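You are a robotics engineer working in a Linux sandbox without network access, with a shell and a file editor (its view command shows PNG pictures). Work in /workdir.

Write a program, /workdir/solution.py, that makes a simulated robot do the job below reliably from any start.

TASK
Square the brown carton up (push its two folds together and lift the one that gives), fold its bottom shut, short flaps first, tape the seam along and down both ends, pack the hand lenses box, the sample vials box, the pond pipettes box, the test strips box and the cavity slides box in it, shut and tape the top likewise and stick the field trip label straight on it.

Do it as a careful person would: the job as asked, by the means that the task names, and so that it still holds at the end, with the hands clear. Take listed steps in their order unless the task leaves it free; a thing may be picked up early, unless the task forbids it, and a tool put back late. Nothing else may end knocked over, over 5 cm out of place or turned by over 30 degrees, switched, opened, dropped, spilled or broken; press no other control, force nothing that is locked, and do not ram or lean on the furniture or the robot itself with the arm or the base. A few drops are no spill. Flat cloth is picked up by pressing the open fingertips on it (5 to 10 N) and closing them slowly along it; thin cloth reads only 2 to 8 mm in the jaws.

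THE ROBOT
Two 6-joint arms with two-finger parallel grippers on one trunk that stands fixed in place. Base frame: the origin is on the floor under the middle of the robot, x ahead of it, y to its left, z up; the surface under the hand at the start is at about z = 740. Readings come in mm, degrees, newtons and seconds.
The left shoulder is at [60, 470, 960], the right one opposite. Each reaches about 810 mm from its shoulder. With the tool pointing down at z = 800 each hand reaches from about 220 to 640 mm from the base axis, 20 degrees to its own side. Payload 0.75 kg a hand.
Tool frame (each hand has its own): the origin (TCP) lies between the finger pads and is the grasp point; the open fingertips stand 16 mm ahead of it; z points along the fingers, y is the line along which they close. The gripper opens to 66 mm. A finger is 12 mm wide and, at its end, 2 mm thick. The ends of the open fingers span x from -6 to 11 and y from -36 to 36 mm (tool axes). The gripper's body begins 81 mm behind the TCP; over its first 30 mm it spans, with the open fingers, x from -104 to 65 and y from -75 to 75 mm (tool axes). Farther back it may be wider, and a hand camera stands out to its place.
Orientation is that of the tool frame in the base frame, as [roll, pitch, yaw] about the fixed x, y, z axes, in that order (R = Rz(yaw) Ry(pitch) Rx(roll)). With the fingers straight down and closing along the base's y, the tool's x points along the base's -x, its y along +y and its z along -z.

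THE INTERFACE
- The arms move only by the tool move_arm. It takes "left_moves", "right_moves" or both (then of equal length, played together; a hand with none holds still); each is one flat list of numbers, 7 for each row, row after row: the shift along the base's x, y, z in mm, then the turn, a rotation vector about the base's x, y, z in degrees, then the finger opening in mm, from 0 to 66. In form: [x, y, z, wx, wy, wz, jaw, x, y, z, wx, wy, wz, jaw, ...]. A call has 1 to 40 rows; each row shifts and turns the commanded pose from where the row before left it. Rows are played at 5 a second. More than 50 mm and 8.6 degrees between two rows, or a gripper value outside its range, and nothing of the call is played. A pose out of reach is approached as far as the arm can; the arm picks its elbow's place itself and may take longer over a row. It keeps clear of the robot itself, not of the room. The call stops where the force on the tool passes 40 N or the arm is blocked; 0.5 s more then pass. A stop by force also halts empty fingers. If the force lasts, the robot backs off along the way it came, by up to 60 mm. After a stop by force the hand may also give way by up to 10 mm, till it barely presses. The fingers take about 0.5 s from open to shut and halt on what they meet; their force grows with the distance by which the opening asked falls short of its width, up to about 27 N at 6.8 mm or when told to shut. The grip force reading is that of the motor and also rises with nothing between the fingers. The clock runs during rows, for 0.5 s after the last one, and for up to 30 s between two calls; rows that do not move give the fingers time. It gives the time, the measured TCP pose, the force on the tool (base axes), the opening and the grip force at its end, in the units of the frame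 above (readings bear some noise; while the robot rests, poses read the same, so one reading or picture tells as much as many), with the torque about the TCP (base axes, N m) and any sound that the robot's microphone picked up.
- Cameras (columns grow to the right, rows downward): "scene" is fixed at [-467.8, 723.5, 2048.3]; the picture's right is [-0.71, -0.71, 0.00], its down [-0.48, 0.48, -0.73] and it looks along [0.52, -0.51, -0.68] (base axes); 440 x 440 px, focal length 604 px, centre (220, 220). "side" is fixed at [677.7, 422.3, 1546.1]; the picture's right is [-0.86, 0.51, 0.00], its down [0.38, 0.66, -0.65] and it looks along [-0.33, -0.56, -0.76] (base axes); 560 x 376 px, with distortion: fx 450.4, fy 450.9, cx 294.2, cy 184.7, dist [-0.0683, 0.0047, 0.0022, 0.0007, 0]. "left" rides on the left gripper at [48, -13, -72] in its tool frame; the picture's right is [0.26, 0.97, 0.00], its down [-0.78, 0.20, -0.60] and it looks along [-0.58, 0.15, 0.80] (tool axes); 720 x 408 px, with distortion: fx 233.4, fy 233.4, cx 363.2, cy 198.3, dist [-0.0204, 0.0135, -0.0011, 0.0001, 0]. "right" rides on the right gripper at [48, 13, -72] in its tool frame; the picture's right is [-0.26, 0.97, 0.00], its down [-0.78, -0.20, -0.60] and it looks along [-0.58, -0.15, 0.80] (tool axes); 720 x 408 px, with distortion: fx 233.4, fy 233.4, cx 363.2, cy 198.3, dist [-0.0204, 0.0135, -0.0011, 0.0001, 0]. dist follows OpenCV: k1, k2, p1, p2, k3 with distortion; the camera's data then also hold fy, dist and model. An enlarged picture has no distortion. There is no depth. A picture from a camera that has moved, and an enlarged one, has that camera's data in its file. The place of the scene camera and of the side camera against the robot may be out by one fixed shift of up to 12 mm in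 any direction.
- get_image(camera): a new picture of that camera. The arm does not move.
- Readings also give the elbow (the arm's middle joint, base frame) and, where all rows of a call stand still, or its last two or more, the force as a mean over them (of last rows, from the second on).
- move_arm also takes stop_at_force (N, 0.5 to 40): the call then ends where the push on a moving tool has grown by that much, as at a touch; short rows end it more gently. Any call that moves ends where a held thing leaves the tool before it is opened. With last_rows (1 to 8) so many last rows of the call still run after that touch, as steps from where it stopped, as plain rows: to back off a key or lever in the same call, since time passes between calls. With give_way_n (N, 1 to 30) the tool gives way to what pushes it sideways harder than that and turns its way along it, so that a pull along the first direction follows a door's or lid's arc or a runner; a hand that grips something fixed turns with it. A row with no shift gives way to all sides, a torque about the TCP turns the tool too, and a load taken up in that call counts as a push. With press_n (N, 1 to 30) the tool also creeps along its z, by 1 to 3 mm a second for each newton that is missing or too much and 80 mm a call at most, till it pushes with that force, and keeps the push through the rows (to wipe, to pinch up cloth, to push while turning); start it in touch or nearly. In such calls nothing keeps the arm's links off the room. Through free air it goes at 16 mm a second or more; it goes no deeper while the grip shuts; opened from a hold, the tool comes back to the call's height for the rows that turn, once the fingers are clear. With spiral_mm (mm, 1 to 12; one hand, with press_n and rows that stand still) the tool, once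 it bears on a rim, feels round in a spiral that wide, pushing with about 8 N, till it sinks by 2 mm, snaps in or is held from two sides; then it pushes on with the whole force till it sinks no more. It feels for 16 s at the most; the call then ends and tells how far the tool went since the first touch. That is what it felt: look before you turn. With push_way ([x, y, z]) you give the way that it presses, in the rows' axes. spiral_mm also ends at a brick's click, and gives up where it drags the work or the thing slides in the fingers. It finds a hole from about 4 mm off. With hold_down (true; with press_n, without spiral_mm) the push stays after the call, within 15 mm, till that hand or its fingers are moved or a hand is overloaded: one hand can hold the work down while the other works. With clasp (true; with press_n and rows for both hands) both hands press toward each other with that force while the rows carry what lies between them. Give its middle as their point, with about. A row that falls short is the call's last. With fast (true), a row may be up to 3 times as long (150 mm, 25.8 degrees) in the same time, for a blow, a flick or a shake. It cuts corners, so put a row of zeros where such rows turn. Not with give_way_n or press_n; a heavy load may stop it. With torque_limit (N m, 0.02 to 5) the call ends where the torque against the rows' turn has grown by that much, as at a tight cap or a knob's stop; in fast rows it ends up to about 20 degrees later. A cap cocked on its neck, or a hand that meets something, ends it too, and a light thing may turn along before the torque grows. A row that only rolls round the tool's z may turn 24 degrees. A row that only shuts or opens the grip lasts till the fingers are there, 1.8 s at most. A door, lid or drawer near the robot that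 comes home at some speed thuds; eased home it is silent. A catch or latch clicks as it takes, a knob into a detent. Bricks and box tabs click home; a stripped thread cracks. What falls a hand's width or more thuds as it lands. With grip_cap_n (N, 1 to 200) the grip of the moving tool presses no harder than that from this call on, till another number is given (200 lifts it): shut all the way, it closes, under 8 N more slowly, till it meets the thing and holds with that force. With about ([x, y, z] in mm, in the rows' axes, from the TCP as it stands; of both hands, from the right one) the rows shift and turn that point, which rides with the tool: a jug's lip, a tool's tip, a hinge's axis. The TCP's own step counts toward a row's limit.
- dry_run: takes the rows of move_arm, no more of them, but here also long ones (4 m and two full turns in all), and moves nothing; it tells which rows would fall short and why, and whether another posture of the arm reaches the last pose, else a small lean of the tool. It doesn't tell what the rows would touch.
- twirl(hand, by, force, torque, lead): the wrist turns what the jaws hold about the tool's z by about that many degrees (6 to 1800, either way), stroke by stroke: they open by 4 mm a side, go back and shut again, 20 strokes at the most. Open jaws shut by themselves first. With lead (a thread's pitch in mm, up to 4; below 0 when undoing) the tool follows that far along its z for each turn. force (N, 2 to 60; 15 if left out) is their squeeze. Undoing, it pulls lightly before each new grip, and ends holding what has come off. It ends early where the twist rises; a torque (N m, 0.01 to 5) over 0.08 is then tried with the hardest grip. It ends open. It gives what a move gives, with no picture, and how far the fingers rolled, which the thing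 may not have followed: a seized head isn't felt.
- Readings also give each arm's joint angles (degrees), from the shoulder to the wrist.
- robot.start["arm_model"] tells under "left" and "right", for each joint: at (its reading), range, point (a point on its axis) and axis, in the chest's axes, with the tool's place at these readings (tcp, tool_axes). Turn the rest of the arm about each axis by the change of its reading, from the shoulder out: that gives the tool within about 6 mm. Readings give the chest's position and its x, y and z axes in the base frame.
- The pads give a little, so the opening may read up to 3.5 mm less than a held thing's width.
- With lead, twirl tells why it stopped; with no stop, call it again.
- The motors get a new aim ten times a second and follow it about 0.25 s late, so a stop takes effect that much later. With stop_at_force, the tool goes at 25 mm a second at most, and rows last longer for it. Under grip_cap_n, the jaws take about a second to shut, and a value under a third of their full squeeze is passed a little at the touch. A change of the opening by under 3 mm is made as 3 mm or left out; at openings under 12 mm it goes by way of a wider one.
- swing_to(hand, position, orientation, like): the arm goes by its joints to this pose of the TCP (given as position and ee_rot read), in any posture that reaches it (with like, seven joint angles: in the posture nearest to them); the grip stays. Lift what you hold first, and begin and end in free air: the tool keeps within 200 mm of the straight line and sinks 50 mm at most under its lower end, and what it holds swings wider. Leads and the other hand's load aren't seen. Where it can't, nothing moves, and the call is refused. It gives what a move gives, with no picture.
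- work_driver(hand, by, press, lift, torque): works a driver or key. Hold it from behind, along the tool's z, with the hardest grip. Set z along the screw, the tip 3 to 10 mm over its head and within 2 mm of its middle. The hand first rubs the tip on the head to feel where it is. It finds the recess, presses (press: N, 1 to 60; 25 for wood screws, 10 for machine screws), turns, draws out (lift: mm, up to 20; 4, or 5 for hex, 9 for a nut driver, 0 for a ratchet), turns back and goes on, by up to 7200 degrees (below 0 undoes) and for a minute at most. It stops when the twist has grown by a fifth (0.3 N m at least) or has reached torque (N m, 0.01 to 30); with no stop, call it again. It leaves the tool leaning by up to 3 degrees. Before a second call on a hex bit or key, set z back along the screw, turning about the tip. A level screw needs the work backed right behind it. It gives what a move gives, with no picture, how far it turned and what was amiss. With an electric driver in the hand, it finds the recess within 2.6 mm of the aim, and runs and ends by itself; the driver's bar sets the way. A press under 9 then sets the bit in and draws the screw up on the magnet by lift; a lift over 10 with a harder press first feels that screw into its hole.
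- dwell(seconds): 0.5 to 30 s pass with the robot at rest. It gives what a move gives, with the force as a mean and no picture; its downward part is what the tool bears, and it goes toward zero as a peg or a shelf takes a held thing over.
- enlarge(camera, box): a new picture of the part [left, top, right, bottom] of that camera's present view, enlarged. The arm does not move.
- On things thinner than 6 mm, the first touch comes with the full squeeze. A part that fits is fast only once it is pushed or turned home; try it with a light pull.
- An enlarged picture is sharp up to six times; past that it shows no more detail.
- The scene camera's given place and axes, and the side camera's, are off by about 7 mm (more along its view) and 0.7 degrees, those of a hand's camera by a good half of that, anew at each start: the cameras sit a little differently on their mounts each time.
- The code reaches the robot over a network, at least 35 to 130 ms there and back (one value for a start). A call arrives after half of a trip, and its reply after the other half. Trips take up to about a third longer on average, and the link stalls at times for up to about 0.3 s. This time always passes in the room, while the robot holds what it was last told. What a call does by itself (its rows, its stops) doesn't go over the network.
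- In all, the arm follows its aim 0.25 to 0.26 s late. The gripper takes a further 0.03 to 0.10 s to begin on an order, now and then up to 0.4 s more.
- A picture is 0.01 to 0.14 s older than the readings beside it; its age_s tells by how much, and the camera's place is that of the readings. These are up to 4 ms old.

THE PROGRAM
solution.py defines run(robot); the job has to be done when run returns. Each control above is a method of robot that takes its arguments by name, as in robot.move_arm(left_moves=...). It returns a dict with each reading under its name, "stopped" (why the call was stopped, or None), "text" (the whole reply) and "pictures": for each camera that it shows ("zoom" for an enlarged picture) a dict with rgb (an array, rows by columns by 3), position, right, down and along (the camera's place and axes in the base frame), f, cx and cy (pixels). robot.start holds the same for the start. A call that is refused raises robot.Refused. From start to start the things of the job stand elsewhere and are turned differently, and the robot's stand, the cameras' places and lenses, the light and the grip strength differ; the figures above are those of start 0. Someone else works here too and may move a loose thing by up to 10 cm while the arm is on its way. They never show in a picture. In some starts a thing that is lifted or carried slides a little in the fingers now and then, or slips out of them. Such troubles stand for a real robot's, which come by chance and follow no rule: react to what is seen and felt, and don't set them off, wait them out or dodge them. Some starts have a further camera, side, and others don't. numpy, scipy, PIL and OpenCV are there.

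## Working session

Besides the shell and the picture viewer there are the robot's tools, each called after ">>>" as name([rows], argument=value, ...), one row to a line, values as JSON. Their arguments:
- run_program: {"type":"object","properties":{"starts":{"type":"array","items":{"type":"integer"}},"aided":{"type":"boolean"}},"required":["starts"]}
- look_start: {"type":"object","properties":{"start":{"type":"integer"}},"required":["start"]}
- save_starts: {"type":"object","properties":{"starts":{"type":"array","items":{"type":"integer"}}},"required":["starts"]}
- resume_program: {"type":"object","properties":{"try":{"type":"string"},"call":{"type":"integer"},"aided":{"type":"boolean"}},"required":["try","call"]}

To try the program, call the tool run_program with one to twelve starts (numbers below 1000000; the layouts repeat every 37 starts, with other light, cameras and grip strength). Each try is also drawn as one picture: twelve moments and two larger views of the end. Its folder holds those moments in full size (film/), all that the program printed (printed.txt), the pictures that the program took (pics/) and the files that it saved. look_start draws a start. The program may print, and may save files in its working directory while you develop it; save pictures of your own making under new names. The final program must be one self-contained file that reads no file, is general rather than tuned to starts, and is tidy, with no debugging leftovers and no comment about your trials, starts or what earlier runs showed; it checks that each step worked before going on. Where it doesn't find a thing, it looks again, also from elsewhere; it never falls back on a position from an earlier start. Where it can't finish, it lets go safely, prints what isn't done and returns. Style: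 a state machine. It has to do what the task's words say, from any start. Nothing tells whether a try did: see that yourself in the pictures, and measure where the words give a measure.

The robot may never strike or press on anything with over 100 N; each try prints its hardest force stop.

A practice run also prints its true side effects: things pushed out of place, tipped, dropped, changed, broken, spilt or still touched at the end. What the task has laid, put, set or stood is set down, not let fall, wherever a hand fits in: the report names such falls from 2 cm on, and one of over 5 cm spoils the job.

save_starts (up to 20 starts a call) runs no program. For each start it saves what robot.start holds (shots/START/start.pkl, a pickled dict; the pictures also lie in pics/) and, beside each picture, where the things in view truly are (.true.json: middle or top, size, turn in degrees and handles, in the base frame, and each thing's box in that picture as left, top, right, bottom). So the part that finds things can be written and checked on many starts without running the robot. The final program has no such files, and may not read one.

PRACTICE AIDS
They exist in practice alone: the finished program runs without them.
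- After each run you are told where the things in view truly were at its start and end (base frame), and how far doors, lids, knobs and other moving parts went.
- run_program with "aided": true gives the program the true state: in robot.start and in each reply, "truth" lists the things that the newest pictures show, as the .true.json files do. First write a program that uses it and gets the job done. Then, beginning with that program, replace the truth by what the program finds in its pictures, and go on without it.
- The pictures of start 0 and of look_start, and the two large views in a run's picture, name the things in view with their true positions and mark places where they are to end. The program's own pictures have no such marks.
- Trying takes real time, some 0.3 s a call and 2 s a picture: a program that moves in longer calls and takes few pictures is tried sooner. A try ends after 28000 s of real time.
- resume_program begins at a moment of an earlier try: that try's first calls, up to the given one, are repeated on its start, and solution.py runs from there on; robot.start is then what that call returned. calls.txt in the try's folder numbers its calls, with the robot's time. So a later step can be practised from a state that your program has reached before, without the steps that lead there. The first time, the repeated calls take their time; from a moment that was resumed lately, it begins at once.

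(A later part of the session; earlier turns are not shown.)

```bash
cd /workdir; python3 tools/ends.py '169_*'; cat tools/ends.py | head -50; cat tools/mk.sh; cat tools/final.sh
```

```text
18
# ends.py RUNGLOB : for runs of the clean build: the hand pictures of each tape check, and the last fixed picture -> tmp/a.png
import sys,glob,json,numpy as np,cv2
from PIL import Image
rows=[]
for run in sorted(glob.glob('/workdir/runs/'+sys.argv[1]),key=lambda r:int(r.split('start')[-1])):
    found=[]
    for f in sorted(glob.glob(run+'/pics/*_right.json')+glob.glob(run+'/pics/*_left.json'),key=lambda f:int(f.split('/')[-1].split('_')[0])):
        d=json.load(open(f)); d=d.get('camera',d) if isinstance(d.get('camera'),dict) else d; a,p=np.array(d['along']),np.array(d['position']); s=1 if '_right' in f else -1
        if s*a[1]>.75 and -.4<a[2]<.05 and 850<p[2]<1010 and d['down'][2]>.8: found.append((int(f.split('/')[-1].split('_')[0]),s,f[:-4]+'png'))
    pairs=[(l,r) for l,r in zip(found,found[1:]) if l[1]<0<r[1] and r[0]-l[0]<4]
    for l,r in pairs:
        ims=[]
        for n,s,f in (l,r):
            im=np.array(Image.open(f).convert('RGB'))[::-1,::-1][190:408,215:505].astype(float)
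            im=np.clip(255*(im/255)**.75,0,255).astype('uint8').copy(); cv2.putText(im,f"{run.split('start')[-1]} #{n}",(2,12),0,.45,(0,255,0)); ims.append(im)
        rows.append(np.hstack(ims))
print(len(rows))
while len(rows)%2: rows.append(rows[0]*0)
Image.fromarray(np.vstack([np.hstack(rows[i:i+2]) for i in range(0,len(rows),2)])).save('/workdir/tmp/a.png')
#!/bin/bash
# build dev solution.py: mk.sh 'python args for start()'  or  mk.sh exp/X.py
cd /workdir/src; cat head.py kin.py rig.py view.py room.py model.py moves.py sight.py shapes.py eyes.py worker.py job.py dev.py > ../solution.py; cd ..
if [ -f "$1" ]; then cat "$1" >> solution.py; else printf 'def run(robot):\n    play(*start(robot,%s))\n' "$1" >> solution.py; fi
python3 -c "import ast;ast.parse(open('solution.py').read())"; python3 -m pyflakes solution.py 2>/dev/null | grep undefined
#!/bin/bash
# clean build
cd /workdir/src; cat head.py kin.py rig.py view.py room.py model.py moves.py sight.py shapes.py eyes.py worker.py job.py main.py | grep -v '# dev$' > ../solution.py; cd ..
python3 -c "import ast;ast.parse(open('solution.py').read())"; python3 -m pyflakes solution.py; wc -l solution.py
```

View /workdir/tmp/a.png

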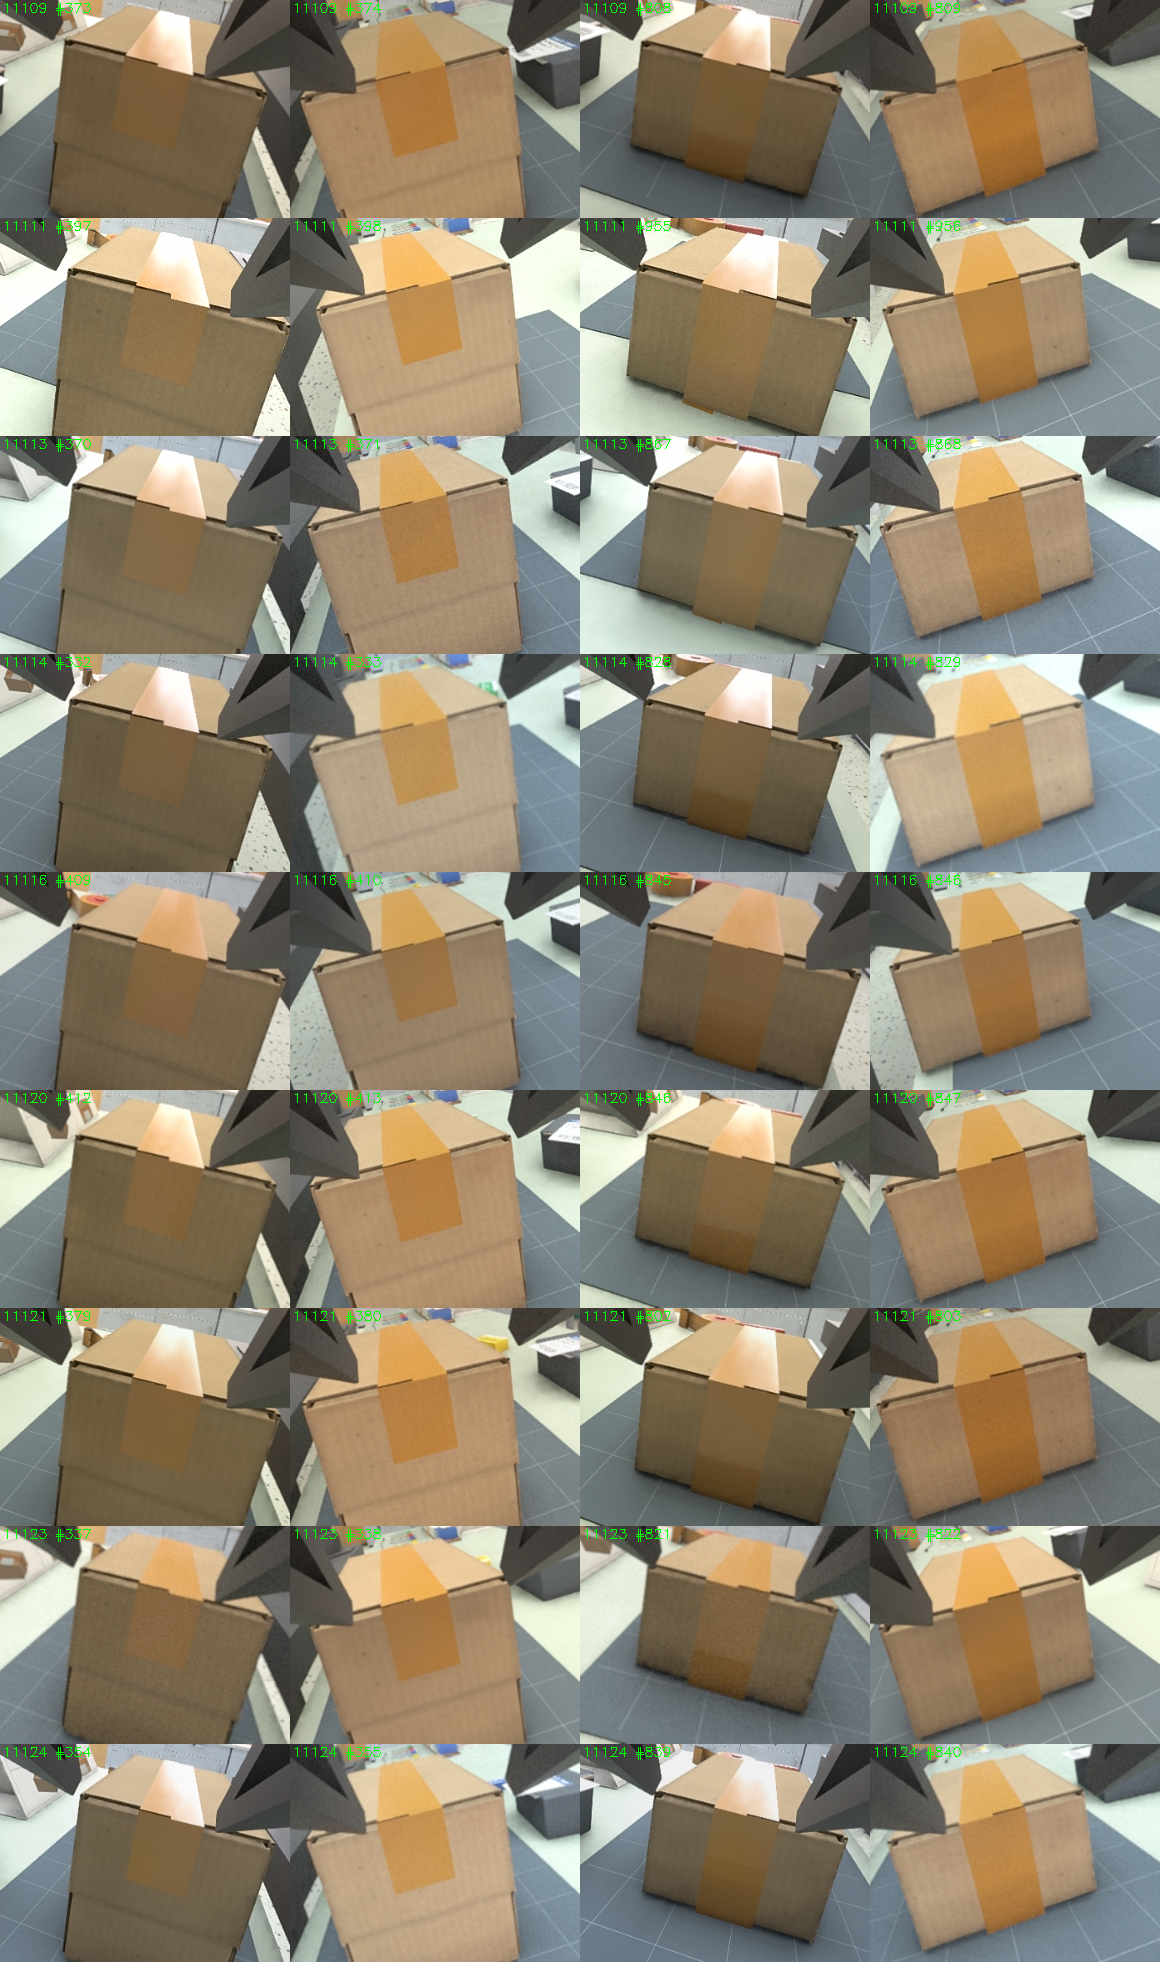

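```bash
cd /workdir; cat src/dev.py; cat src/head.py src/main.py; (dmesg 2>/dev/null | tail -20)
```

```text
import os,pickle,time,json,sys
np.set_printoptions(precision=1,suppress=True,linewidth=220)
LOG=open('log.txt','w',buffering=1); DEV={}
def log(*a,**k): print(*[round(float(x),2) if isinstance(x,(float,np.floating)) else x for x in a],file=LOG,**k)
def things(r):
    t=r['truth']
    if isinstance(t,dict): t=t['things']
    return {x['name'].replace('brown carton ',''):x for x in t}
class DevRig(Rig):
    quiet=True
    def __init__(s,robot):
        robot.start.setdefault('pictures',{}); super().__init__(robot); s.n=0; s.truth=things(robot.start) if robot.start.get('truth') else {}; s.fresh={}; s.reply={}
    def call(s,name,**k):
        s.n+=1; r=super().call(name,**k); s.reply=r
        if name=='move_arm': s.fresh={}
        if r.get('truth'): s.truth.update(things(r)); s.fresh.update(things(r))
        if name=='move_arm':
            hs=[h for h in HANDS if h+'_moves' in k]
            extra=[f'{a}={v}' for a,v in r.items() if not (a=='heard' and DEV.get('trace')) and not a.startswith(('left_','right_','chest','text','time_s','pictures','stopped','truth')) and 'joints allow' not in a and 'stops so far' not in a]
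            if not s.quiet or r['stopped'] or extra: log(s.n,'t%.0f'%r['time_s'],*[f"{h[0]} p{a.pose[:3,3]} e{a.pose[:3,3]-a.goal[:3,3]} F{a.force.round()} w{a.width}" for h in hs for a in [s.arms[h]]],r['stopped'] or '',*extra)
        return r
def flat(v): return {k:x for k,x in v.__dict__.items() if k!='paints'}
def asview(d):
    v=View.__new__(View); v.__dict__.update(cast=np.zeros(2),doubt=.8 if d.get("hand") else 1.5); v.__dict__.update(d); v.paints={}; return v
def ascarton(d):
    if d is None: return None
    c=Carton.__new__(Carton); c.__dict__.update(d); return c
def true_carton(T,guess):
    from scipy.optimize import least_squares
    fl={e:[T.get(f'{k} {e} flap',{}).get('now',a) for k,a in zip(SIDES,guess.flaps[e])] for e in ('bottom','top')}
    op=[T[k+' wall']['now'] if k!='back' else 180-T[k+' wall']['now'] for k in SIDES[1:] if k+' wall' in T]
    c=guess.but(opening=np.mean(op) if op else guess.opening,**fl)
    def miss(p):
        r=[]
        for k,(W,lo,hi) in c.but(x=p[0],y=p[1],yaw=p[2]).panels().items():
            n='brown carton' if k=='front' else k+' wall' if isinstance(k,str) else f'{k[0]} {k[1]} flap'
            if n in T: r.append(apply(W,(np.array(lo)+hi)/2)-T[n]['centre'])
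        return np.ravel(r)
    if len(miss([0,0,0]))<6: return None,0
    f=least_squares(miss,[c.x,c.y,c.yaw]); return c.but(x=f.x[0],y=f.x[1],yaw=f.x[2]),np.abs(f.fun).max()
class DevEyes(Eyes):
    gauge=np.eye(4)
    def look(s,camera,point=None,size=0.):
        v=super().look(camera,point,size)
        if v: v.n=s.rig.n; v.cam=camera; pickle.dump(flat(v),open(f'pics/v{v.n:04d}.pkl','wb'))
        return v
    def T(s):
        G=s.gauge; out={}
        for k,t in s.rig.fresh.items():
            t=dict(t); out[k]=t
            if 'centre' in t: t['centre']=apply(G,t['centre'])
            if 'yaw' in t: t['yaw']+=yaw_of(G)
            if 'handles' in t: t['handles']=apply(G,t['handles'])
        return out
    def q(s,kind,*a):
        f=s.last; pickle.dump((kind,a,[v.n for v in s.seen],s.T()),open(f'pics/q{s.rig.n:04d}_{len(os.listdir("pics"))}.pkl','wb'))
        return f'#{s.rig.n} '+''.join(v.cam[:2] if not v.hand else v.cam[0].upper() for v in s.seen[-6:])+f' {f.hits} {f.share:.2f} d{f.doubts[:3].max():.1f}'
    def carton(s,guess,**k):
        c=super().carton(guess,**k); tag=s.q('carton',dict(guess.__dict__),k); t,res=true_carton(s.T(),c or guess); F=lambda c:np.round(list(c.upper.values())).astype(int)
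        log('   C',tag,*([c.stance[:2],vec(c.x,c.y,c.yaw,c.opening),F(c)] if c else ['NONE']),*(['| err',vec(c.x-t.x,c.y-t.y,c.yaw-t.yaw,c.opening-t.opening),F(t)] if c and t else ['| true',vec(t.x,t.y,t.yaw,t.opening),F(t)] if t else []),'res %.0f'%res if res>5 else '')
        return c
    def lv(s,name,T,tag,per):
        t=s.T().get(name) or (s.rig.truth.get(name) if s.gauge is DevEyes.gauge else None)
        if t and T is not None: s.pairs=getattr(s,'pairs',[])+[(vec(*t['centre']),T[:3,3])]
        log('   '+name[:12],tag,'NONE' if T is None else vec(*T[:3,3],yaw_of(T)),*(['| err',vec(*(T[:3,3]-t['centre']),wrap(yaw_of(T)-t['yaw'],per)),'tilt %s'%t['tilt'] if t.get('tilt') else ''] if t and T is not None else ['| true',t['centre'],t['yaw'],t.get('tilt')] if t else []))
        return T
    def box(s,name,guess,hiding,flat=False):
        T=super().box(name,guess,hiding,flat); return s.lv(name+' box',T,s.q('box',name,guess,hiding),180)
    def level_thing(s,kind,guess):
        T=super().level_thing(kind,guess); return s.lv({'gun':'red tape gun','label':'field trip label'}[kind],T,s.q(kind,guess),360)
    def calibrate_fixed(s,parts,points):
        if getattr(s,'pairs',None):
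            a,b=(np.array(x)[:,:2] for x in zip(*s.pairs)); A,B=a-a.mean(0),b-b.mean(0); R=rot(Z,np.degrees(np.arctan2((A[:,0]*B[:,1]-A[:,1]*B[:,0]).sum(),(A*B).sum())))
            s.gauge=pose(R,np.append(b.mean(0)-R[:2,:2]@a.mean(0),0)); log('   gauge',yaw_of(s.gauge),apply(s.gauge,(350,-160,0))-(350,-160,0))
        pickle.dump((parts,points),open('pics/parts.pkl','wb')); super().calibrate_fixed(parts,points)
    def true_gun(s):
        t=s.T().get('red tape gun')
        if not t: return None
        I=inverse(s.rig.right.pose); c=apply(I,t['centre']); d=c-apply(I,t['handles'][0])
        sw=np.degrees(np.arctan2(d[0],d[2])); p=np.degrees(np.arcsin(d[1]/np.linalg.norm(d)))-10.4
        return sw,p,pose(gun_in_hand(sw,p)[:3,:3],c)
    def gun_in_hand(s,guess,unsure=False):
        n=super().gun_in_hand(guess,unsure); tag=s.q('hang',guess,unsure,s.rig.right.pose); t=s.true_gun()
        log('   hang',tag,n,*(['| true',vec(*t[:2]),'roller err',apply(gun_in_hand(*n),GUN_ROLLER)-apply(t[2],GUN_ROLLER)] if t and n is not None else [])); return n
    def box_in_hand(s,hand,name,held):
        H=super().box_in_hand(hand,name,held); tag=s.q('held',hand,name,held,s.rig.arms[hand].pose); t=s.T().get(name+' box'); P=s.rig.arms[hand].pose
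        log('   held',tag,'NONE' if H is None else vec(*apply(held@inverse(H),(0,0,0)),*rotvec((held@inverse(H))[:3,:3])),*(['| true',apply(held@inverse(P),t['centre']),t.get('tilt')] if t else [])); return H
    def label_in_hand(s,hand,pinch):
        H=super().label_in_hand(hand,pinch); log('   label held',s.q('lheld',hand,pinch,s.rig.arms[hand].pose),s.last.numbers); return H
    def label_at(s,L):
        T=super().label_at(L); return s.lv('field trip label',T,s.q('lat',L),360)
    def bare_places(s,c):
        s.q('tape',dict(c.__dict__)); return super().bare_places(c)
def side(job,P,size):
    e=job.eyes; return next(filter(None,(e.look(c,np.array(P,float),size) for c in ('side','scene') if c in e.lenses)),None)
def peek(job,size=400,always=False):
    if (DEV.get('peek') or always) and job.carton:
        side(job,job.carton.pose[:3,3]+30*Z,size); T=job.eyes.T(); ab=lambda k:''.join(w[0].upper() if w!='bottom' else 'b' for w in k.split()[:2]).replace('T','t').replace('W','w')
        log('   PEEK',job.rig.n,' '.join(f"{ab(k)}={v['now']:.0f}" for k,v in sorted(T.items()) if 'now' in v),*[f"{k[:4]}{apply(inverse(job.carton.rim),T[k+' box']['centre'])}t{T[k+' box']['tilt']}" for k in [n for n in BOXES if f"pack the {n} box" in job.done] if k+' box' in T])
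def trace_gun(job,stop,B):
    if not DEV.get('trace'): log(*[round(float(x)) for x in stop[:2]])
    if DEV.get('trace'):
        a=job.rig.right; side(job,B[:3,3],700); c,res=true_carton(job.eyes.T(),job.carton); side(job,apply(a.pose,(20,0,140)),330); t=job.eyes.true_gun(); I=inverse(c.rim if c and res<6 else B)
        log(job.rig.n,*[round(float(x)) for x in stop[:4]],'w',a.width,*(['true',vec(*t[:2]),apply(I@a.pose@t[2],GUN_ROLLER)] if t else []),*(['C',vec(*apply(inverse(B),c.rim[:3,3])[:2],c.yaw-yaw_of(B),c.opening),'%.0f'%res] if c else []),*job.rig.sounds[DEV.get('heard',0):]); DEV['heard']=len(job.rig.sounds)
def peek_box(job,hand,name,pick):
    if DEV.get('box'):
        a=job.rig.arms[hand]; job.eyes.look(hand); side(job,pick[:3,3],120); t=job.eyes.T().get(name+' box',{})
        log('   BOX',job.rig.n,'w',a.width,'e',a.pose[:3,3]-pick[:3,3],'F',a.force,'q',a.joints,*(['in tool',apply(inverse(a.pose),t['centre']),t['yaw'],t['tilt']] if t else []))
def peek_label(job,hand):
    if DEV.get('label',1):
        a=job.rig.arms[hand]; side(job,apply(a.pose,(0,0,40)),230); t=job.eyes.T().get('field trip label',{})
        log('   LABEL',job.rig.n,'w',a.width,'tip',apply(a.pose,FINGERTIP),'e',a.pose[:3,3]-a.goal[:3,3],*([t['centre'],'yaw %.0f'%t['yaw'],'tilt',t['tilt'],t['foot_top_z']] if t else []),*job.rig.sounds); job.rig.sounds.clear()
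class Stop(BaseException): pass
def failed(job,state,trouble):
    log('!! TROUBLE',state,job.rig.n,trouble); peek(job,560,True)
    if DEV.get('halt') is not None and sum(job.tries.values())>=DEV['halt']: raise Stop
def mark(job,state):
    g,e=job.rig,job.eyes; log('==',state,g.n,'t%.0f'%g.reply.get('time_s',0))
    if g.n==DEV.get('loaded'): return
    pickle.dump(dict(arms={h:dict(a.__dict__) for h,a in g.arms.items()},n=g.n,truth=g.truth,state=state,job={k:v for k,v in job.__dict__.items() if k not in('rig','eyes','carton')},carton=job.carton and dict(job.carton.__dict__),
        eyes=dict(casts=e.casts,fixes=e.fixes,gauge=e.gauge),lenses={c:{**flat(v),'rgb':None} for c,v in e.lenses.items()}),open(f'state_{g.n}.pkl','wb'))
    if state==DEV.get('stop'): raise Stop
def start(robot,run=None,n=None,state=None,quiet=True,**dev):
    DEV.update(dev); os.makedirs('pics',exist_ok=True); g=DevRig(robot); g.quiet=quiet; e=DevEyes(g); job=Job(g,e)
    if dev.get('noside'): e.lenses.pop('side',None)
    if run:
        d=pickle.load(open(f'/workdir/runs/{run}/state_{n}.pkl','rb')); g.n=DEV['loaded']=n; g.truth=d['truth']
        for h in HANDS: g.arms[h].__dict__.update(d['arms'][h])
        job.__dict__.update(d['job']); job.tries.clear(); job.carton=ascarton(d['carton']); e.__dict__.update(d['eyes']); e.lenses={c:asview(v) for c,v in d['lenses'].items()}; state=state or d['state']
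    return job,state or 'survey'
def play(job,state):
    try: job.run(state)
    except Stop: pass
"""Sets up a carton, packs five boxes in it, tapes it shut and labels it."""
import collections
import contextlib
import itertools
import re

import cv2


def run(robot):
    rig = Rig(robot)
    Job(rig, Eyes(rig)).run()
```

```bash
cd /workdir; cmp solution.py old/final_169.py && echo same; cat > tools/mem.sh <<'E'
#!/bin/bash
# logs free memory and the size of my own processes
while true; do echo "$(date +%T) avail $(free -m | awk '/Mem/{print $7}') $(ps -eo rss,comm --sort=-rss | awk 'NR>1 && $1>60000{printf "%d ", $1/1024}')"; sleep 3; done
E
chmod +x tools/mem.sh; nohup tools/mem.sh > tmp/mem.txt 2>&1 &
echo started
```

```text
same
started
```

>>> run_program(starts=[11108,11122,11125,11100,11101,11102])

```text
start 11108: the program ran to its end; ended at 1147 s after 812 calls; force stops 0; side effects: none; picture: runs/170_start11108/film.png
truly, at the start (base frame, mm): brown carton middle [390.0, -133.0, 743.0], turned -90.0 degrees; hand lenses box middle [283.0, 62.0, 756.0], turned -134.0 degrees; brown carton inside top [350.0, -133.0, 815.0], turned -90.0 degrees; sample vials box middle [438.0, 75.0, 757.0], turned 179.0 degrees; pond pipettes box middle [421.0, 240.0, 754.0], turned -88.0 degrees; test strips box middle [286.0, 250.0, 753.0], turned -109.0 degrees; cavity slides box middle [590.0, 115.0, 751.0], turned 120.0 degrees; field trip label middle [598.0, -108.0, 815.0], turned -90.0 degrees; brown carton back wall middle [390.0, -273.0, 752.0], turned to 178.0 degrees (shut 90.0, open 0.0); brown carton back top flap middle [471.0, -273.0, 752.0], turned to 0.0 degrees (shut 90.0, open 0.0); brown carton right wall middle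 [390.0, -308.0, 746.0], turned to 2.0 degrees (shut 90.0, open 0.0); brown carton back bottom flap middle [309.0, -273.0, 752.0], turned to 0.0 degrees (shut 90.0, open 0.0); brown carton front top flap middle [471.0, -133.0, 743.0], turned to 0.0 degrees (shut 90.0, open 0.0); brown carton right bottom flap middle [313.0, -308.0, 746.0], turned to -0.0 degrees (shut 90.0, open 0.0); brown carton left top flap middle [467.0, -98.0, 750.0], turned to 0.0 degrees (shut 90.0, open 0.0); brown carton left wall middle [390.0, -98.0, 750.0], turned to 2.0 degrees (shut 90.0, open 0.0)
truly, at the end (base frame, mm): brown carton middle [443.0, -152.0, 789.0], turned -94.0 degrees; hand lenses box middle [371.0, -114.0, 764.0], turned 176.0 degrees; brown carton inside top [371.0, -147.0, 749.0], turned -94.0 degrees; sample vials box middle [369.0, -186.0, 765.0], turned 177.0 degrees; pond pipettes box middle [365.0, -151.0, 796.0], turned 174.0 degrees; test strips box middle [357.0, -99.0, 794.0], turned 176.0 degrees; cavity slides box middle [348.0, -205.0, 794.0], turned 176.0 degrees; field trip label middle [403.0, -152.0, 836.0], turned -3.0 degrees; red tape gun middle [441.0, -521.0, 769.0], turned 10.0 degrees; brown carton right top flap middle [365.0, -222.0, 831.0], turned to 89.9 degrees (shut 90.0, open 0.0); brown carton right wall middle [364.0, -257.0, 789.0], turned to 87.2 degrees (shut 90.0, open 0.0); brown carton back top flap middle [335.0, -152.0, 834.0], turned to 90.2 degrees (shut 90.0, open 0.0); brown carton front top flap middle [407.0, -150.0, 834.0], turned to 90.2 degrees (shut 90.0, open 0.0)
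truly, parts that move: brown carton back wall turns from 90 (shut) to 0 (open) degrees: 178 at the start, 45 to 178 on the way, 92.8 at the end; brown carton back top flap turns from 90 (shut) to 0 (open) degrees: 0 at the start, -73.4 to 90.3 on the way, 90.2 at the end; brown carton right wall turns from 90 (shut) to 0 (open) degrees: 2 at the start, 2 to 135 on the way, 87.2 at the end; brown carton back bottom flap turns from 90 (shut) to 0 (open) degrees: 0 at the start, -7 to 90.1 on the way, 90 at the end; brown carton front top flap turns from 90 (shut) to 0 (open) degrees: 0 at the start, -101.7 to 90.3 on the way, 90.2 at the end; brown carton right bottom flap turns from 90 (shut) to 0 (open) degrees: -0 at the start, -0 to 105.5 on the way, 89.7 at the end; brown carton left top flap turns from 90 (shut) to 0 (open) degrees: 0 at the start, -56.8 to 109.4 on the way, 89.9 at the end; brown carton left wall turns from 90 (shut) to 0 (open) degrees: 2 at the start, 2 to 135 on the way, 87.2 at the end
The job is done.

start 11122: the program ran to its end; ended at 1191 s after 806 calls; force stops 0; side effects: none; picture: runs/170_start11122/film.png
truly, at the start (base frame, mm): brown carton middle [283.0, -213.0, 743.0], turned -81.0 degrees; hand lenses box middle [444.0, 207.0, 756.0], turned -114.0 degrees; brown carton inside top [244.0, -219.0, 815.0], turned -81.0 degrees; sample vials box middle [544.0, 71.0, 757.0], turned 55.0 degrees; pond pipettes box middle [551.0, -41.0, 754.0], turned 9.0 degrees; test strips box middle [308.0, 210.0, 753.0], turned -145.0 degrees; cavity slides box middle [376.0, 47.0, 751.0], turned -45.0 degrees; field trip label middle [571.0, -150.0, 815.0], turned -95.0 degrees; brown carton back top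 flap middle [386.0, -338.0, 752.0], turned to 0.0 degrees (shut 90.0, open 0.0); brown carton back wall middle [306.0, -351.0, 752.0], turned to 178.0 degrees (shut 90.0, open 0.0); brown carton right top flap middle [388.0, -373.0, 746.0], turned to -0.0 degrees (shut 90.0, open 0.0); brown carton front top flap middle [364.0, -200.0, 743.0], turned to 0.0 degrees (shut 90.0, open 0.0); brown carton left top flap middle [354.0, -166.0, 750.0], turned to 0.0 degrees (shut 90.0, open 0.0); brown carton back bottom flap middle [225.0, -364.0, 752.0], turned to 0.0 degrees (shut 90.0, open 0.0); brown carton left wall middle [278.0, -178.0, 750.0], turned to 2.0 degrees (shut 90.0, open 0.0); brown carton front bottom flap middle [203.0, -226.0, 743.0], turned to 0.0 degrees (shut 90.0, open 0.0)
truly, at the end (base frame, mm): brown carton middle [444.0, -159.0, 789.0], turned -95.0 degrees; hand lenses box middle [371.0, -115.0, 764.0], turned 175.0 degrees; brown carton inside top [372.0, -152.0, 749.0], turned -95.0 degrees; sample vials box middle [367.0, -186.0, 765.0], turned 175.0 degrees; pond pipettes box middle [366.0, -153.0, 796.0], turned 174.0 degrees; test strips box middle [360.0, -101.0, 794.0], turned 175.0 degrees; cavity slides box middle [350.0, -204.0, 794.0], turned 176.0 degrees; field trip label middle [402.0, -160.0, 836.0], turned -6.0 degrees; red tape gun middle [389.0, -602.0, 769.0], turned 4.0 degrees; brown carton right top flap middle [365.0, -225.0, 831.0], turned to 89.9 degrees (shut 90.0, open 0.0); brown carton right wall middle [362.0, -261.0, 789.0], turned to 88.0 degrees (shut 90.0, open 0.0); brown carton back top flap middle [336.0, -154.0, 834.0], turned to 90.2 degrees (shut 90.0, open 0.0); brown carton front top flap middle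 [408.0, -156.0, 834.0], turned to 90.3 degrees (shut 90.0, open 0.0); carton leaflet middle [675.0, -518.0, 873.0], turned -87.0 degrees
truly, parts that move: brown carton back top flap turns from 90 (shut) to 0 (open) degrees: 0 at the start, -76.2 to 90.3 on the way, 90.2 at the end; brown carton back wall turns from 90 (shut) to 0 (open) degrees: 178 at the start, 45 to 178 on the way, 92 at the end; brown carton right top flap turns from 90 (shut) to 0 (open) degrees: -0 at the start, -79.6 to 108.5 on the way, 89.9 at the end; brown carton front top flap turns from 90 (shut) to 0 (open) degrees: 0 at the start, -98.3 to 90.3 on the way, 90.3 at the end; brown carton left top flap turns from 90 (shut) to 0 (open) degrees: 0 at the start, -63.1 to 109.1 on the way, 89.9 at the end; brown carton back bottom flap turns from 90 (shut) to 0 (open) degrees: 0 at the start, -8.8 to 90 on the way, 90 at the end; brown carton left wall turns from 90 (shut) to 0 (open) degrees: 2 at the start, 2 to 135 on the way, 88 at the end; brown carton front bottom flap turns from 90 (shut) to 0 (open) degrees: 0 at the start, -5 to 90.4 on the way, 90 at the end
The job is done.

start 11125: the program ran to its end; ended at 1211 s after 866 calls; force stops 0; side effects: none; picture: runs/170_start11125/film.png
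truly, at the start (base frame, mm): hand lenses box middle [351.0, -2.0, 756.0], turned 72.0 degrees; brown carton inside top [424.0, -258.0, 815.0], turned -106.0 degrees; sample vials box middle [351.0, 176.0, 757.0], turned 8.0 degrees; pond pipettes box middle [631.0, 123.0, 754.0], turned -35.0 degrees; test strips box middle [464.0, 130.0, 753.0], turned -8.0 degrees; cavity slides box middle [461.0, 50.0, 751.0], turned 169.0 degrees; field trip label middle [685.0, -141.0, 815.0], turned -119.0 degrees; brown carton front bottom flap middle [383.0, -247.0, 743.0], turned to 0.0 degrees (shut 90.0, open 0.0); brown carton left bottom flap middle [397.0, -214.0, 750.0], turned to 0.0 degrees (shut 90.0, open 0.0); brown carton back bottom flap middle [346.0, -381.0, 752.0], turned to 0.0 degrees (shut 90.0, open 0.0); brown carton left wall middle [471.0, -235.0, 750.0], turned to 2.0 degrees (shut 90.0, open 0.0); brown carton back wall middle [424.0, -403.0, 752.0], turned to 178.0 degrees (shut 90.0, open 0.0); brown carton right bottom flap middle [340.0, -416.0, 746.0], turned to -0.0 degrees (shut 90.0, open 0.0); brown carton right wall middle [415.0, -437.0, 746.0], turned to 2.0 degrees (shut 90.0, open 0.0); brown carton left top flap middle [546.0, -255.0, 750.0], turned to 0.0 degrees (shut 90.0, open 0.0); brown carton front top flap middle [540.0, -290.0, 743.0], turned to 0.0 degrees (shut 90.0, open 0.0)
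truly, at the end (base frame, mm): brown carton middle [433.0, -172.0, 789.0], turned -94.0 degrees; hand lenses box middle [367.0, -130.0, 765.0], turned 176.0 degrees; brown carton inside top [362.0, -167.0, 749.0], turned -94.0 degrees; sample vials box middle [359.0, -197.0, 765.0], turned 177.0 degrees; pond pipettes box middle [360.0, -166.0, 794.0], turned 178.0 degrees; test strips box middle [349.0, -115.0, 794.0], turned 176.0 degrees; cavity slides box middle [344.0, -213.0, 794.0], turned 176.0 degrees; field trip label middle [394.0, -168.0, 836.0], turned -2.0 degrees; brown carton right top flap middle [355.0, -242.0, 831.0], turned to 89.9 degrees (shut 90.0, open 0.0); brown carton right wall middle [354.0, -277.0, 789.0], turned to 87.2 degrees (shut 90.0, open 0.0); brown carton back top flap middle [325.0, -171.0, 834.0], turned to 90.2 degrees (shut 90.0, open 0.0); brown carton front top flap middle [397.0, -170.0, 834.0], turned to 90.3 degrees (shut 90.0, open 0.0); red tape gun middle [564.0, -619.0, 769.0], turned 8.0 degrees; brown carton back wall middle [289.0, -169.0, 789.0], turned to 92.8 degrees (shut 90.0, open 0.0)
truly, parts that move: brown carton front bottom flap turns from 90 (shut) to 0 (open) degrees: 0 at the start, -3.9 to 90.3 on the way, 90 at the end; brown carton left bottom flap turns from 90 (shut) to 0 (open) degrees: 0 at the start, 0 to 104.9 on the way, 89.7 at the end; brown carton back bottom flap turns from 90 (shut) to 0 (open) degrees: 0 at the start, -6.2 to 90.3 on the way, 90 at the end; brown carton left wall turns from 90 (shut) to 0 (open) degrees: 2 at the start, 2 to 135 on the way, 87.2 at the end; brown carton back wall turns from 90 (shut) to 0 (open) degrees: 178 at the start, 45 to 178 on the way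, 92.8 at the end; brown carton right bottom flap turns from 90 (shut) to 0 (open) degrees: -0 at the start, -0 to 105.8 on the way, 89.7 at the end; brown carton right wall turns from 90 (shut) to 0 (open) degrees: 2 at the start, 2 to 135 on the way, 87.2 at the end; brown carton left top flap turns from 90 (shut) to 0 (open) degrees: 0 at the start, -59 to 108.9 on the way, 89.9 at the end
The job is done.

start 11100: the program ran to its end; ended at 1184 s after 830 calls; force stops 0; side effects: none; picture: runs/170_start11100/film.png
truly, at the start (base frame, mm): brown carton middle [408.0, -200.0, 743.0], turned -93.0 degrees; hand lenses box middle [578.0, 86.0, 756.0], turned 77.0 degrees; brown carton inside top [368.0, -198.0, 815.0], turned -93.0 degrees; sample vials box middle [413.0, 18.0, 757.0], turned 75.0 degrees; pond pipettes box middle [253.0, 156.0, 754.0], turned 160.0 degrees; test strips box middle [377.0, 168.0, 753.0], turned 95.0 degrees; cavity slides box middle [273.0, 33.0, 751.0], turned 64.0 degrees; field trip label middle [548.0, -128.0, 815.0], turned -90.0 degrees; brown carton back bottom flap middle [319.0, -336.0, 752.0], turned to 0.0 degrees (shut 90.0, open 0.0); brown carton front bottom flap middle [327.0, -196.0, 743.0], turned to 0.0 degrees (shut 90.0, open 0.0); brown carton left bottom flap middle [332.0, -161.0, 750.0], turned to 0.0 degrees (shut 90.0, open 0.0); brown carton back wall middle [401.0, -340.0, 752.0], turned to 178.0 degrees (shut 90.0, open 0.0); brown carton left wall middle [410.0, -165.0, 750.0], turned to 2.0 degrees (shut 90.0, open 0.0); brown carton back top flap middle [482.0, -344.0, 752.0], turned to 0.0 degrees (shut 90.0, open 0.0); brown carton front top flap middle [489.0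, -204.0, 743.0], turned to 0.0 degrees (shut 90.0, open 0.0); brown carton left top flap middle [487.0, -169.0, 750.0], turned to 0.0 degrees (shut 90.0, open 0.0)
truly, at the end (base frame, mm): brown carton middle [425.0, -155.0, 789.0], turned -92.0 degrees; hand lenses box middle [356.0, -113.0, 765.0], turned 177.0 degrees; brown carton inside top [354.0, -152.0, 749.0], turned -92.0 degrees; sample vials box middle [351.0, -183.0, 765.0], turned 179.0 degrees; pond pipettes box middle [366.0, -147.0, 795.0], turned -8.0 degrees; cavity slides box middle [335.0, -201.0, 794.0], turned 178.0 degrees; field trip label middle [385.0, -155.0, 837.0], turned -3.0 degrees; red tape gun middle [438.0, -593.0, 769.0], turned 19.0 degrees; brown carton right top flap middle [350.0, -225.0, 831.0], turned to 89.8 degrees (shut 90.0, open 0.0); brown carton right wall middle [349.0, -261.0, 789.0], turned to 88.1 degrees (shut 90.0, open 0.0); brown carton back top flap middle [317.0, -155.0, 834.0], turned to 90.2 degrees (shut 90.0, open 0.0); brown carton front top flap middle [390.0, -153.0, 834.0], turned to 90.1 degrees (shut 90.0, open 0.0); brown carton back wall middle [282.0, -153.0, 789.0], turned to 91.9 degrees (shut 90.0, open 0.0)
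truly, parts that move: brown carton back bottom flap turns from 90 (shut) to 0 (open) degrees: 0 at the start, -6.6 to 90.1 on the way, 90 at the end; brown carton front bottom flap turns from 90 (shut) to 0 (open) degrees: 0 at the start, -3 to 90.3 on the way, 90 at the end; brown carton left bottom flap turns from 90 (shut) to 0 (open) degrees: 0 at the start, 0 to 104.5 on the way, 89.7 at the end; brown carton back wall turns from 90 (shut) to 0 (open) degrees: 178 at the start, 45 to 178 on the way, 91.9 at the end; brown carton left wall turns from 90 (shut) to 0 (open) degrees: 2 at the start, 2 to 135 on the way, 88.1 at the end; brown carton back top flap turns from 90 (shut) to 0 (open) degrees: 0 at the start, -57.9 to 90.4 on the way, 90.2 at the end; brown carton front top flap turns from 90 (shut) to 0 (open) degrees: 0 at the start, -96.5 to 90.1 on the way, 90.1 at the end; brown carton left top flap turns from 90 (shut) to 0 (open) degrees: 0 at the start, -57.6 to 109.3 on the way, 89.8 at the end
The job is done.

start 11101: the program ran to its end; ended at 1221 s after 814 calls; force stops 0; side effects: none; picture: runs/170_start11101/film.png
truly, at the start (base frame, mm): hand lenses box middle [465.0, 359.0, 756.0], turned -63.0 degrees; brown carton inside top [324.0, -74.0, 815.0], turned -65.0 degrees; sample vials box middle [312.0, 255.0, 757.0], turned -9.0 degrees; pond pipettes box middle [403.0, 153.0, 754.0], turned 16.0 degrees; test strips box middle [482.0, 235.0, 753.0], turned -13.0 degrees; cavity slides box middle [661.0, 203.0, 751.0], turned -179.0 degrees; field trip label middle [651.0, 80.0, 815.0], turned -100.0 degrees; brown carton left bottom flap middle [275.0, -58.0, 750.0], turned to 0.0 degrees (shut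 90.0, open 0.0); brown carton left wall middle [345.0, -26.0, 750.0], turned to 2.0 degrees (shut 90.0, open 0.0); brown carton front bottom flap middle [286.0, -92.0, 743.0], turned to 0.0 degrees (shut 90.0, open 0.0); brown carton left top flap middle [415.0, 6.0, 750.0], turned to 0.0 degrees (shut 90.0, open 0.0); brown carton front top flap middle [434.0, -24.0, 743.0], turned to 0.0 degrees (shut 90.0, open 0.0); brown carton back bottom flap middle [344.0, -219.0, 752.0], turned to 0.0 degrees (shut 90.0, open 0.0); brown carton back wall middle [418.0, -185.0, 752.0], turned to 178.0 degrees (shut 90.0, open 0.0); brown carton back top flap middle [492.0, -151.0, 752.0], turned to 0.0 degrees (shut 90.0, open 0.0); label feeder middle [684.0, 75.0, 777.0], turned -100.0 degrees
truly, at the end (base frame, mm): brown carton middle [441.0, -152.0, 789.0], turned -94.0 degrees; hand lenses box middle [373.0, -113.0, 764.0], turned 175.0 degrees; brown carton inside top [370.0, -146.0, 749.0], turned -94.0 degrees; sample vials box middle [370.0, -183.0, 765.0], turned 177.0 degrees; pond pipettes box middle [372.0, -151.0, 796.0], turned -6.0 degrees; test strips box middle [362.0, -94.0, 794.0], turned 175.0 degrees; field trip label middle [338.0, -143.0, 837.0], turned 175.0 degrees; red tape gun middle [426.0, -424.0, 769.0], turned 10.0 degrees; brown carton right top flap middle [363.0, -220.0, 831.0], turned to 89.9 degrees (shut 90.0, open 0.0); brown carton right wall middle [361.0, -256.0, 789.0], turned to 87.2 degrees (shut 90.0, open 0.0); brown carton back top flap middle [333.0, -150.0, 834.0], turned to 90.3 degrees (shut 90.0, open 0.0); brown carton front top flap middle [406.0, -149.0, 835.0], turned to 89.9 degrees (shut 90.0, open 0.0)
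truly, parts that move: brown carton left bottom flap turns from 90 (shut) to 0 (open) degrees: 0 at the start, 0 to 105 on the way, 89.7 at the end; brown carton left wall turns from 90 (shut) to 0 (open) degrees: 2 at the start, 2 to 135 on the way, 87.2 at the end; brown carton front bottom flap turns from 90 (shut) to 0 (open) degrees: 0 at the start, -2.8 to 90.4 on the way, 90 at the end; brown carton left top flap turns from 90 (shut) to 0 (open) degrees: 0 at the start, -59.5 to 109.2 on the way, 89.9 at the end; brown carton front top flap turns from 90 (shut) to 0 (open) degrees: 0 at the start, -95.3 to 90 on the way, 89.9 at the end; brown carton back bottom flap turns from 90 (shut) to 0 (open) degrees: 0 at the start, -8.1 to 90.2 on the way, 90 at the end; brown carton back wall turns from 90 (shut) to 0 (open) degrees: 178 at the start, 45 to 178 on the way, 92.8 at the end; brown carton back top flap turns from 90 (shut) to 0 (open) degrees: 0 at the start, -66 to 90.3 on the way, 90.3 at the end
The job is done.

start 11102: the program ran to its end; ended at 1307 s after 920 calls; force stops 0; side effects: none; picture: runs/170_start11102/film.png
truly, at the start (base frame, mm): brown carton middle [264.0, -189.0, 743.0], turned -91.0 degrees; hand lenses box middle [535.0, -9.0, 756.0], turned 53.0 degrees; brown carton inside top [224.0, -188.0, 815.0], turned -91.0 degrees; sample vials box middle [540.0, 93.0, 757.0], turned -178.0 degrees; pond pipettes box middle [365.0, 237.0, 754.0], turned -177.0 degrees; test strips box middle [292.0, 42.0, 753.0], turned -160.0 degrees; cavity slides box middle [390.0, 66.0, 751.0], turned 79.0 degrees; field trip label middle [581.0, -153.0, 815.0], turned -95.0 degrees; brown carton back top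 flap middle [343.0, -329.0, 752.0], turned to 0.0 degrees (shut 90.0, open 0.0); brown carton front top flap middle [345.0, -190.0, 743.0], turned to 0.0 degrees (shut 90.0, open 0.0); brown carton left top flap middle [342.0, -154.0, 750.0], turned to 0.0 degrees (shut 90.0, open 0.0); brown carton back wall middle [262.0, -328.0, 752.0], turned to 178.0 degrees (shut 90.0, open 0.0); brown carton left wall middle [264.0, -153.0, 750.0], turned to 2.0 degrees (shut 90.0, open 0.0); brown carton right top flap middle [339.0, -365.0, 746.0], turned to -0.0 degrees (shut 90.0, open 0.0); brown carton right wall middle [262.0, -364.0, 746.0], turned to 2.0 degrees (shut 90.0, open 0.0); brown carton back bottom flap middle [181.0, -328.0, 752.0], turned to 0.0 degrees (shut 90.0, open 0.0)
truly, at the end (base frame, mm): brown carton middle [439.0, -154.0, 789.0], turned -95.0 degrees; hand lenses box middle [373.0, -116.0, 764.0], turned 175.0 degrees; brown carton inside top [367.0, -148.0, 749.0], turned -95.0 degrees; sample vials box middle [366.0, -186.0, 765.0], turned 174.0 degrees; pond pipettes box middle [367.0, -152.0, 796.0], turned 173.0 degrees; test strips box middle [358.0, -100.0, 794.0], turned 173.0 degrees; cavity slides box middle [348.0, -207.0, 794.0], turned 174.0 degrees; field trip label middle [398.0, -151.0, 836.0], turned -4.0 degrees; red tape gun middle [436.0, -607.0, 769.0], turned 5.0 degrees; brown carton right top flap middle [359.0, -222.0, 831.0], turned to 90.0 degrees (shut 90.0, open 0.0); brown carton right wall middle [358.0, -258.0, 789.0], turned to 87.3 degrees (shut 90.0, open 0.0); brown carton back top flap middle [331.0, -151.0, 834.0], turned to 90.2 degrees (shut 90.0, open 0.0); brown carton front top flap middle [403.0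, -151.0, 834.0], turned to 90.3 degrees (shut 90.0, open 0.0); brown carton right bottom flap middle [359.0, -222.0, 747.0], turned to 89.7 degrees (shut 90.0, open 0.0); brown carton back wall middle [295.0, -148.0, 789.0], turned to 92.7 degrees (shut 90.0, open 0.0)
truly, parts that move: brown carton back top flap turns from 90 (shut) to 0 (open) degrees: 0 at the start, -66.9 to 90.3 on the way, 90.2 at the end; brown carton front top flap turns from 90 (shut) to 0 (open) degrees: 0 at the start, -98.8 to 90.4 on the way, 90.3 at the end; brown carton left top flap turns from 90 (shut) to 0 (open) degrees: 0 at the start, -58.9 to 109.2 on the way, 90 at the end; brown carton back wall turns from 90 (shut) to 0 (open) degrees: 178 at the start, 45 to 178 on the way, 92.7 at the end; brown carton left wall turns from 90 (shut) to 0 (open) degrees: 2 at the start, 2 to 135 on the way, 87.3 at the end; brown carton right top flap turns from 90 (shut) to 0 (open) degrees: -0 at the start, -78.3 to 110.3 on the way, 90 at the end; brown carton right wall turns from 90 (shut) to 0 (open) degrees: 2 at the start, 2 to 135 on the way, 87.3 at the end; brown carton back bottom flap turns from 90 (shut) to 0 (open) degrees: 0 at the start, -10.2 to 90.1 on the way, 90 at the end
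check_flaps: the flaps do not lie flat
The job is done.
```

```bash
cd /workdir; pkill -f tools/mem.sh; wc -l tmp/mem.txt; head -40 tmp/mem.txt; awk 'NR%40==0' tmp/mem.txt; awk '{if($4>m){m=$4;l=$0}}END{print "peak",l}' tmp/mem.txt; python3 tools/ends.py '170_*'
```

```text
540 tmp/mem.txt
10:15:19 avail 3584 
10:15:22 avail 3589 
10:15:25 avail 3593 
10:15:28 avail 3593 
10:15:31 avail 3593 
10:15:34 avail 3594 
10:15:37 avail 3594 
10:15:40 avail 3594 
10:15:43 avail 3602 
10:15:46 avail 3600 
10:15:49 avail 3600 
10:15:52 avail 3600 
10:15:55 avail 3600 
10:15:58 avail 3600 
10:16:01 avail 3457 89 88 
10:16:04 avail 3384 91 91 90 90 
10:16:07 avail 3373 93 93 93 93 
10:16:10 avail 3367 95 94 94 94 
10:16:13 avail 3362 96 96 95 94 
10:16:16 avail 3357 98 97 96 96 
10:16:19 avail 3238 100 99 98 98 89 89 
10:16:22 avail 3230 101 100 100 100 91 90 
10:16:25 avail 3223 103 101 101 101 93 92 
10:16:28 avail 3214 105 103 103 103 94 93 
10:16:31 avail 3104 177 105 105 105 95 95 
10:16:34 avail 2735 220 205 175 166 96 96 
10:16:38 avail 2686 222 220 217 178 98 98 
10:16:41 avail 2730 220 218 216 168 100 100 
10:16:44 avail 2753 220 218 216 168 101 101 
10:16:47 avail 2824 220 218 168 167 103 103 
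10:16:50 avail 2775 247 220 218 167 105 105 
10:16:53 avail 2483 307 222 220 219 167 167 
10:16:56 avail 2413 325 239 222 221 209 202 
10:16:59 avail 2293 349 267 259 237 215 212 
10:17:02 avail 2179 365 319 275 259 215 212 
10:17:05 avail 2089 381 350 306 287 215 212 
10:17:08 avail 1984 403 380 333 314 216 212 
10:17:11 avail 1855 451 409 366 336 216 213 
10:17:14 avail 1779 459 451 393 361 216 213 
10:17:17 avail 1621 499 451 433 403 248 213 
10:17:17 avail 1621 499 451 433 403 248 213 
10:19:18 avail 2512 270 221 219 208 208 206 
10:21:19 avail 2520 271 221 219 208 208 206 
10:23:20 avail 2529 271 221 219 208 208 207 
10:25:21 avail 2528 271 221 219 208 208 207 
10:27:22 avail 2533 271 221 219 208 208 207 
10:29:23 avail 2519 271 221 219 208 208 207 
10:31:24 avail 2518 271 221 219 208 208 207 
10:33:25 avail 2516 271 221 219 208 208 207 
10:35:26 avail 2513 271 221 219 208 208 207 
10:37:27 avail 2507 271 221 219 208 208 207 
10:39:29 avail 3344 271 
10:41:30 avail 3593 
peak 10:17:45 avail 2014 518 480 221 219 208 206 
12
```

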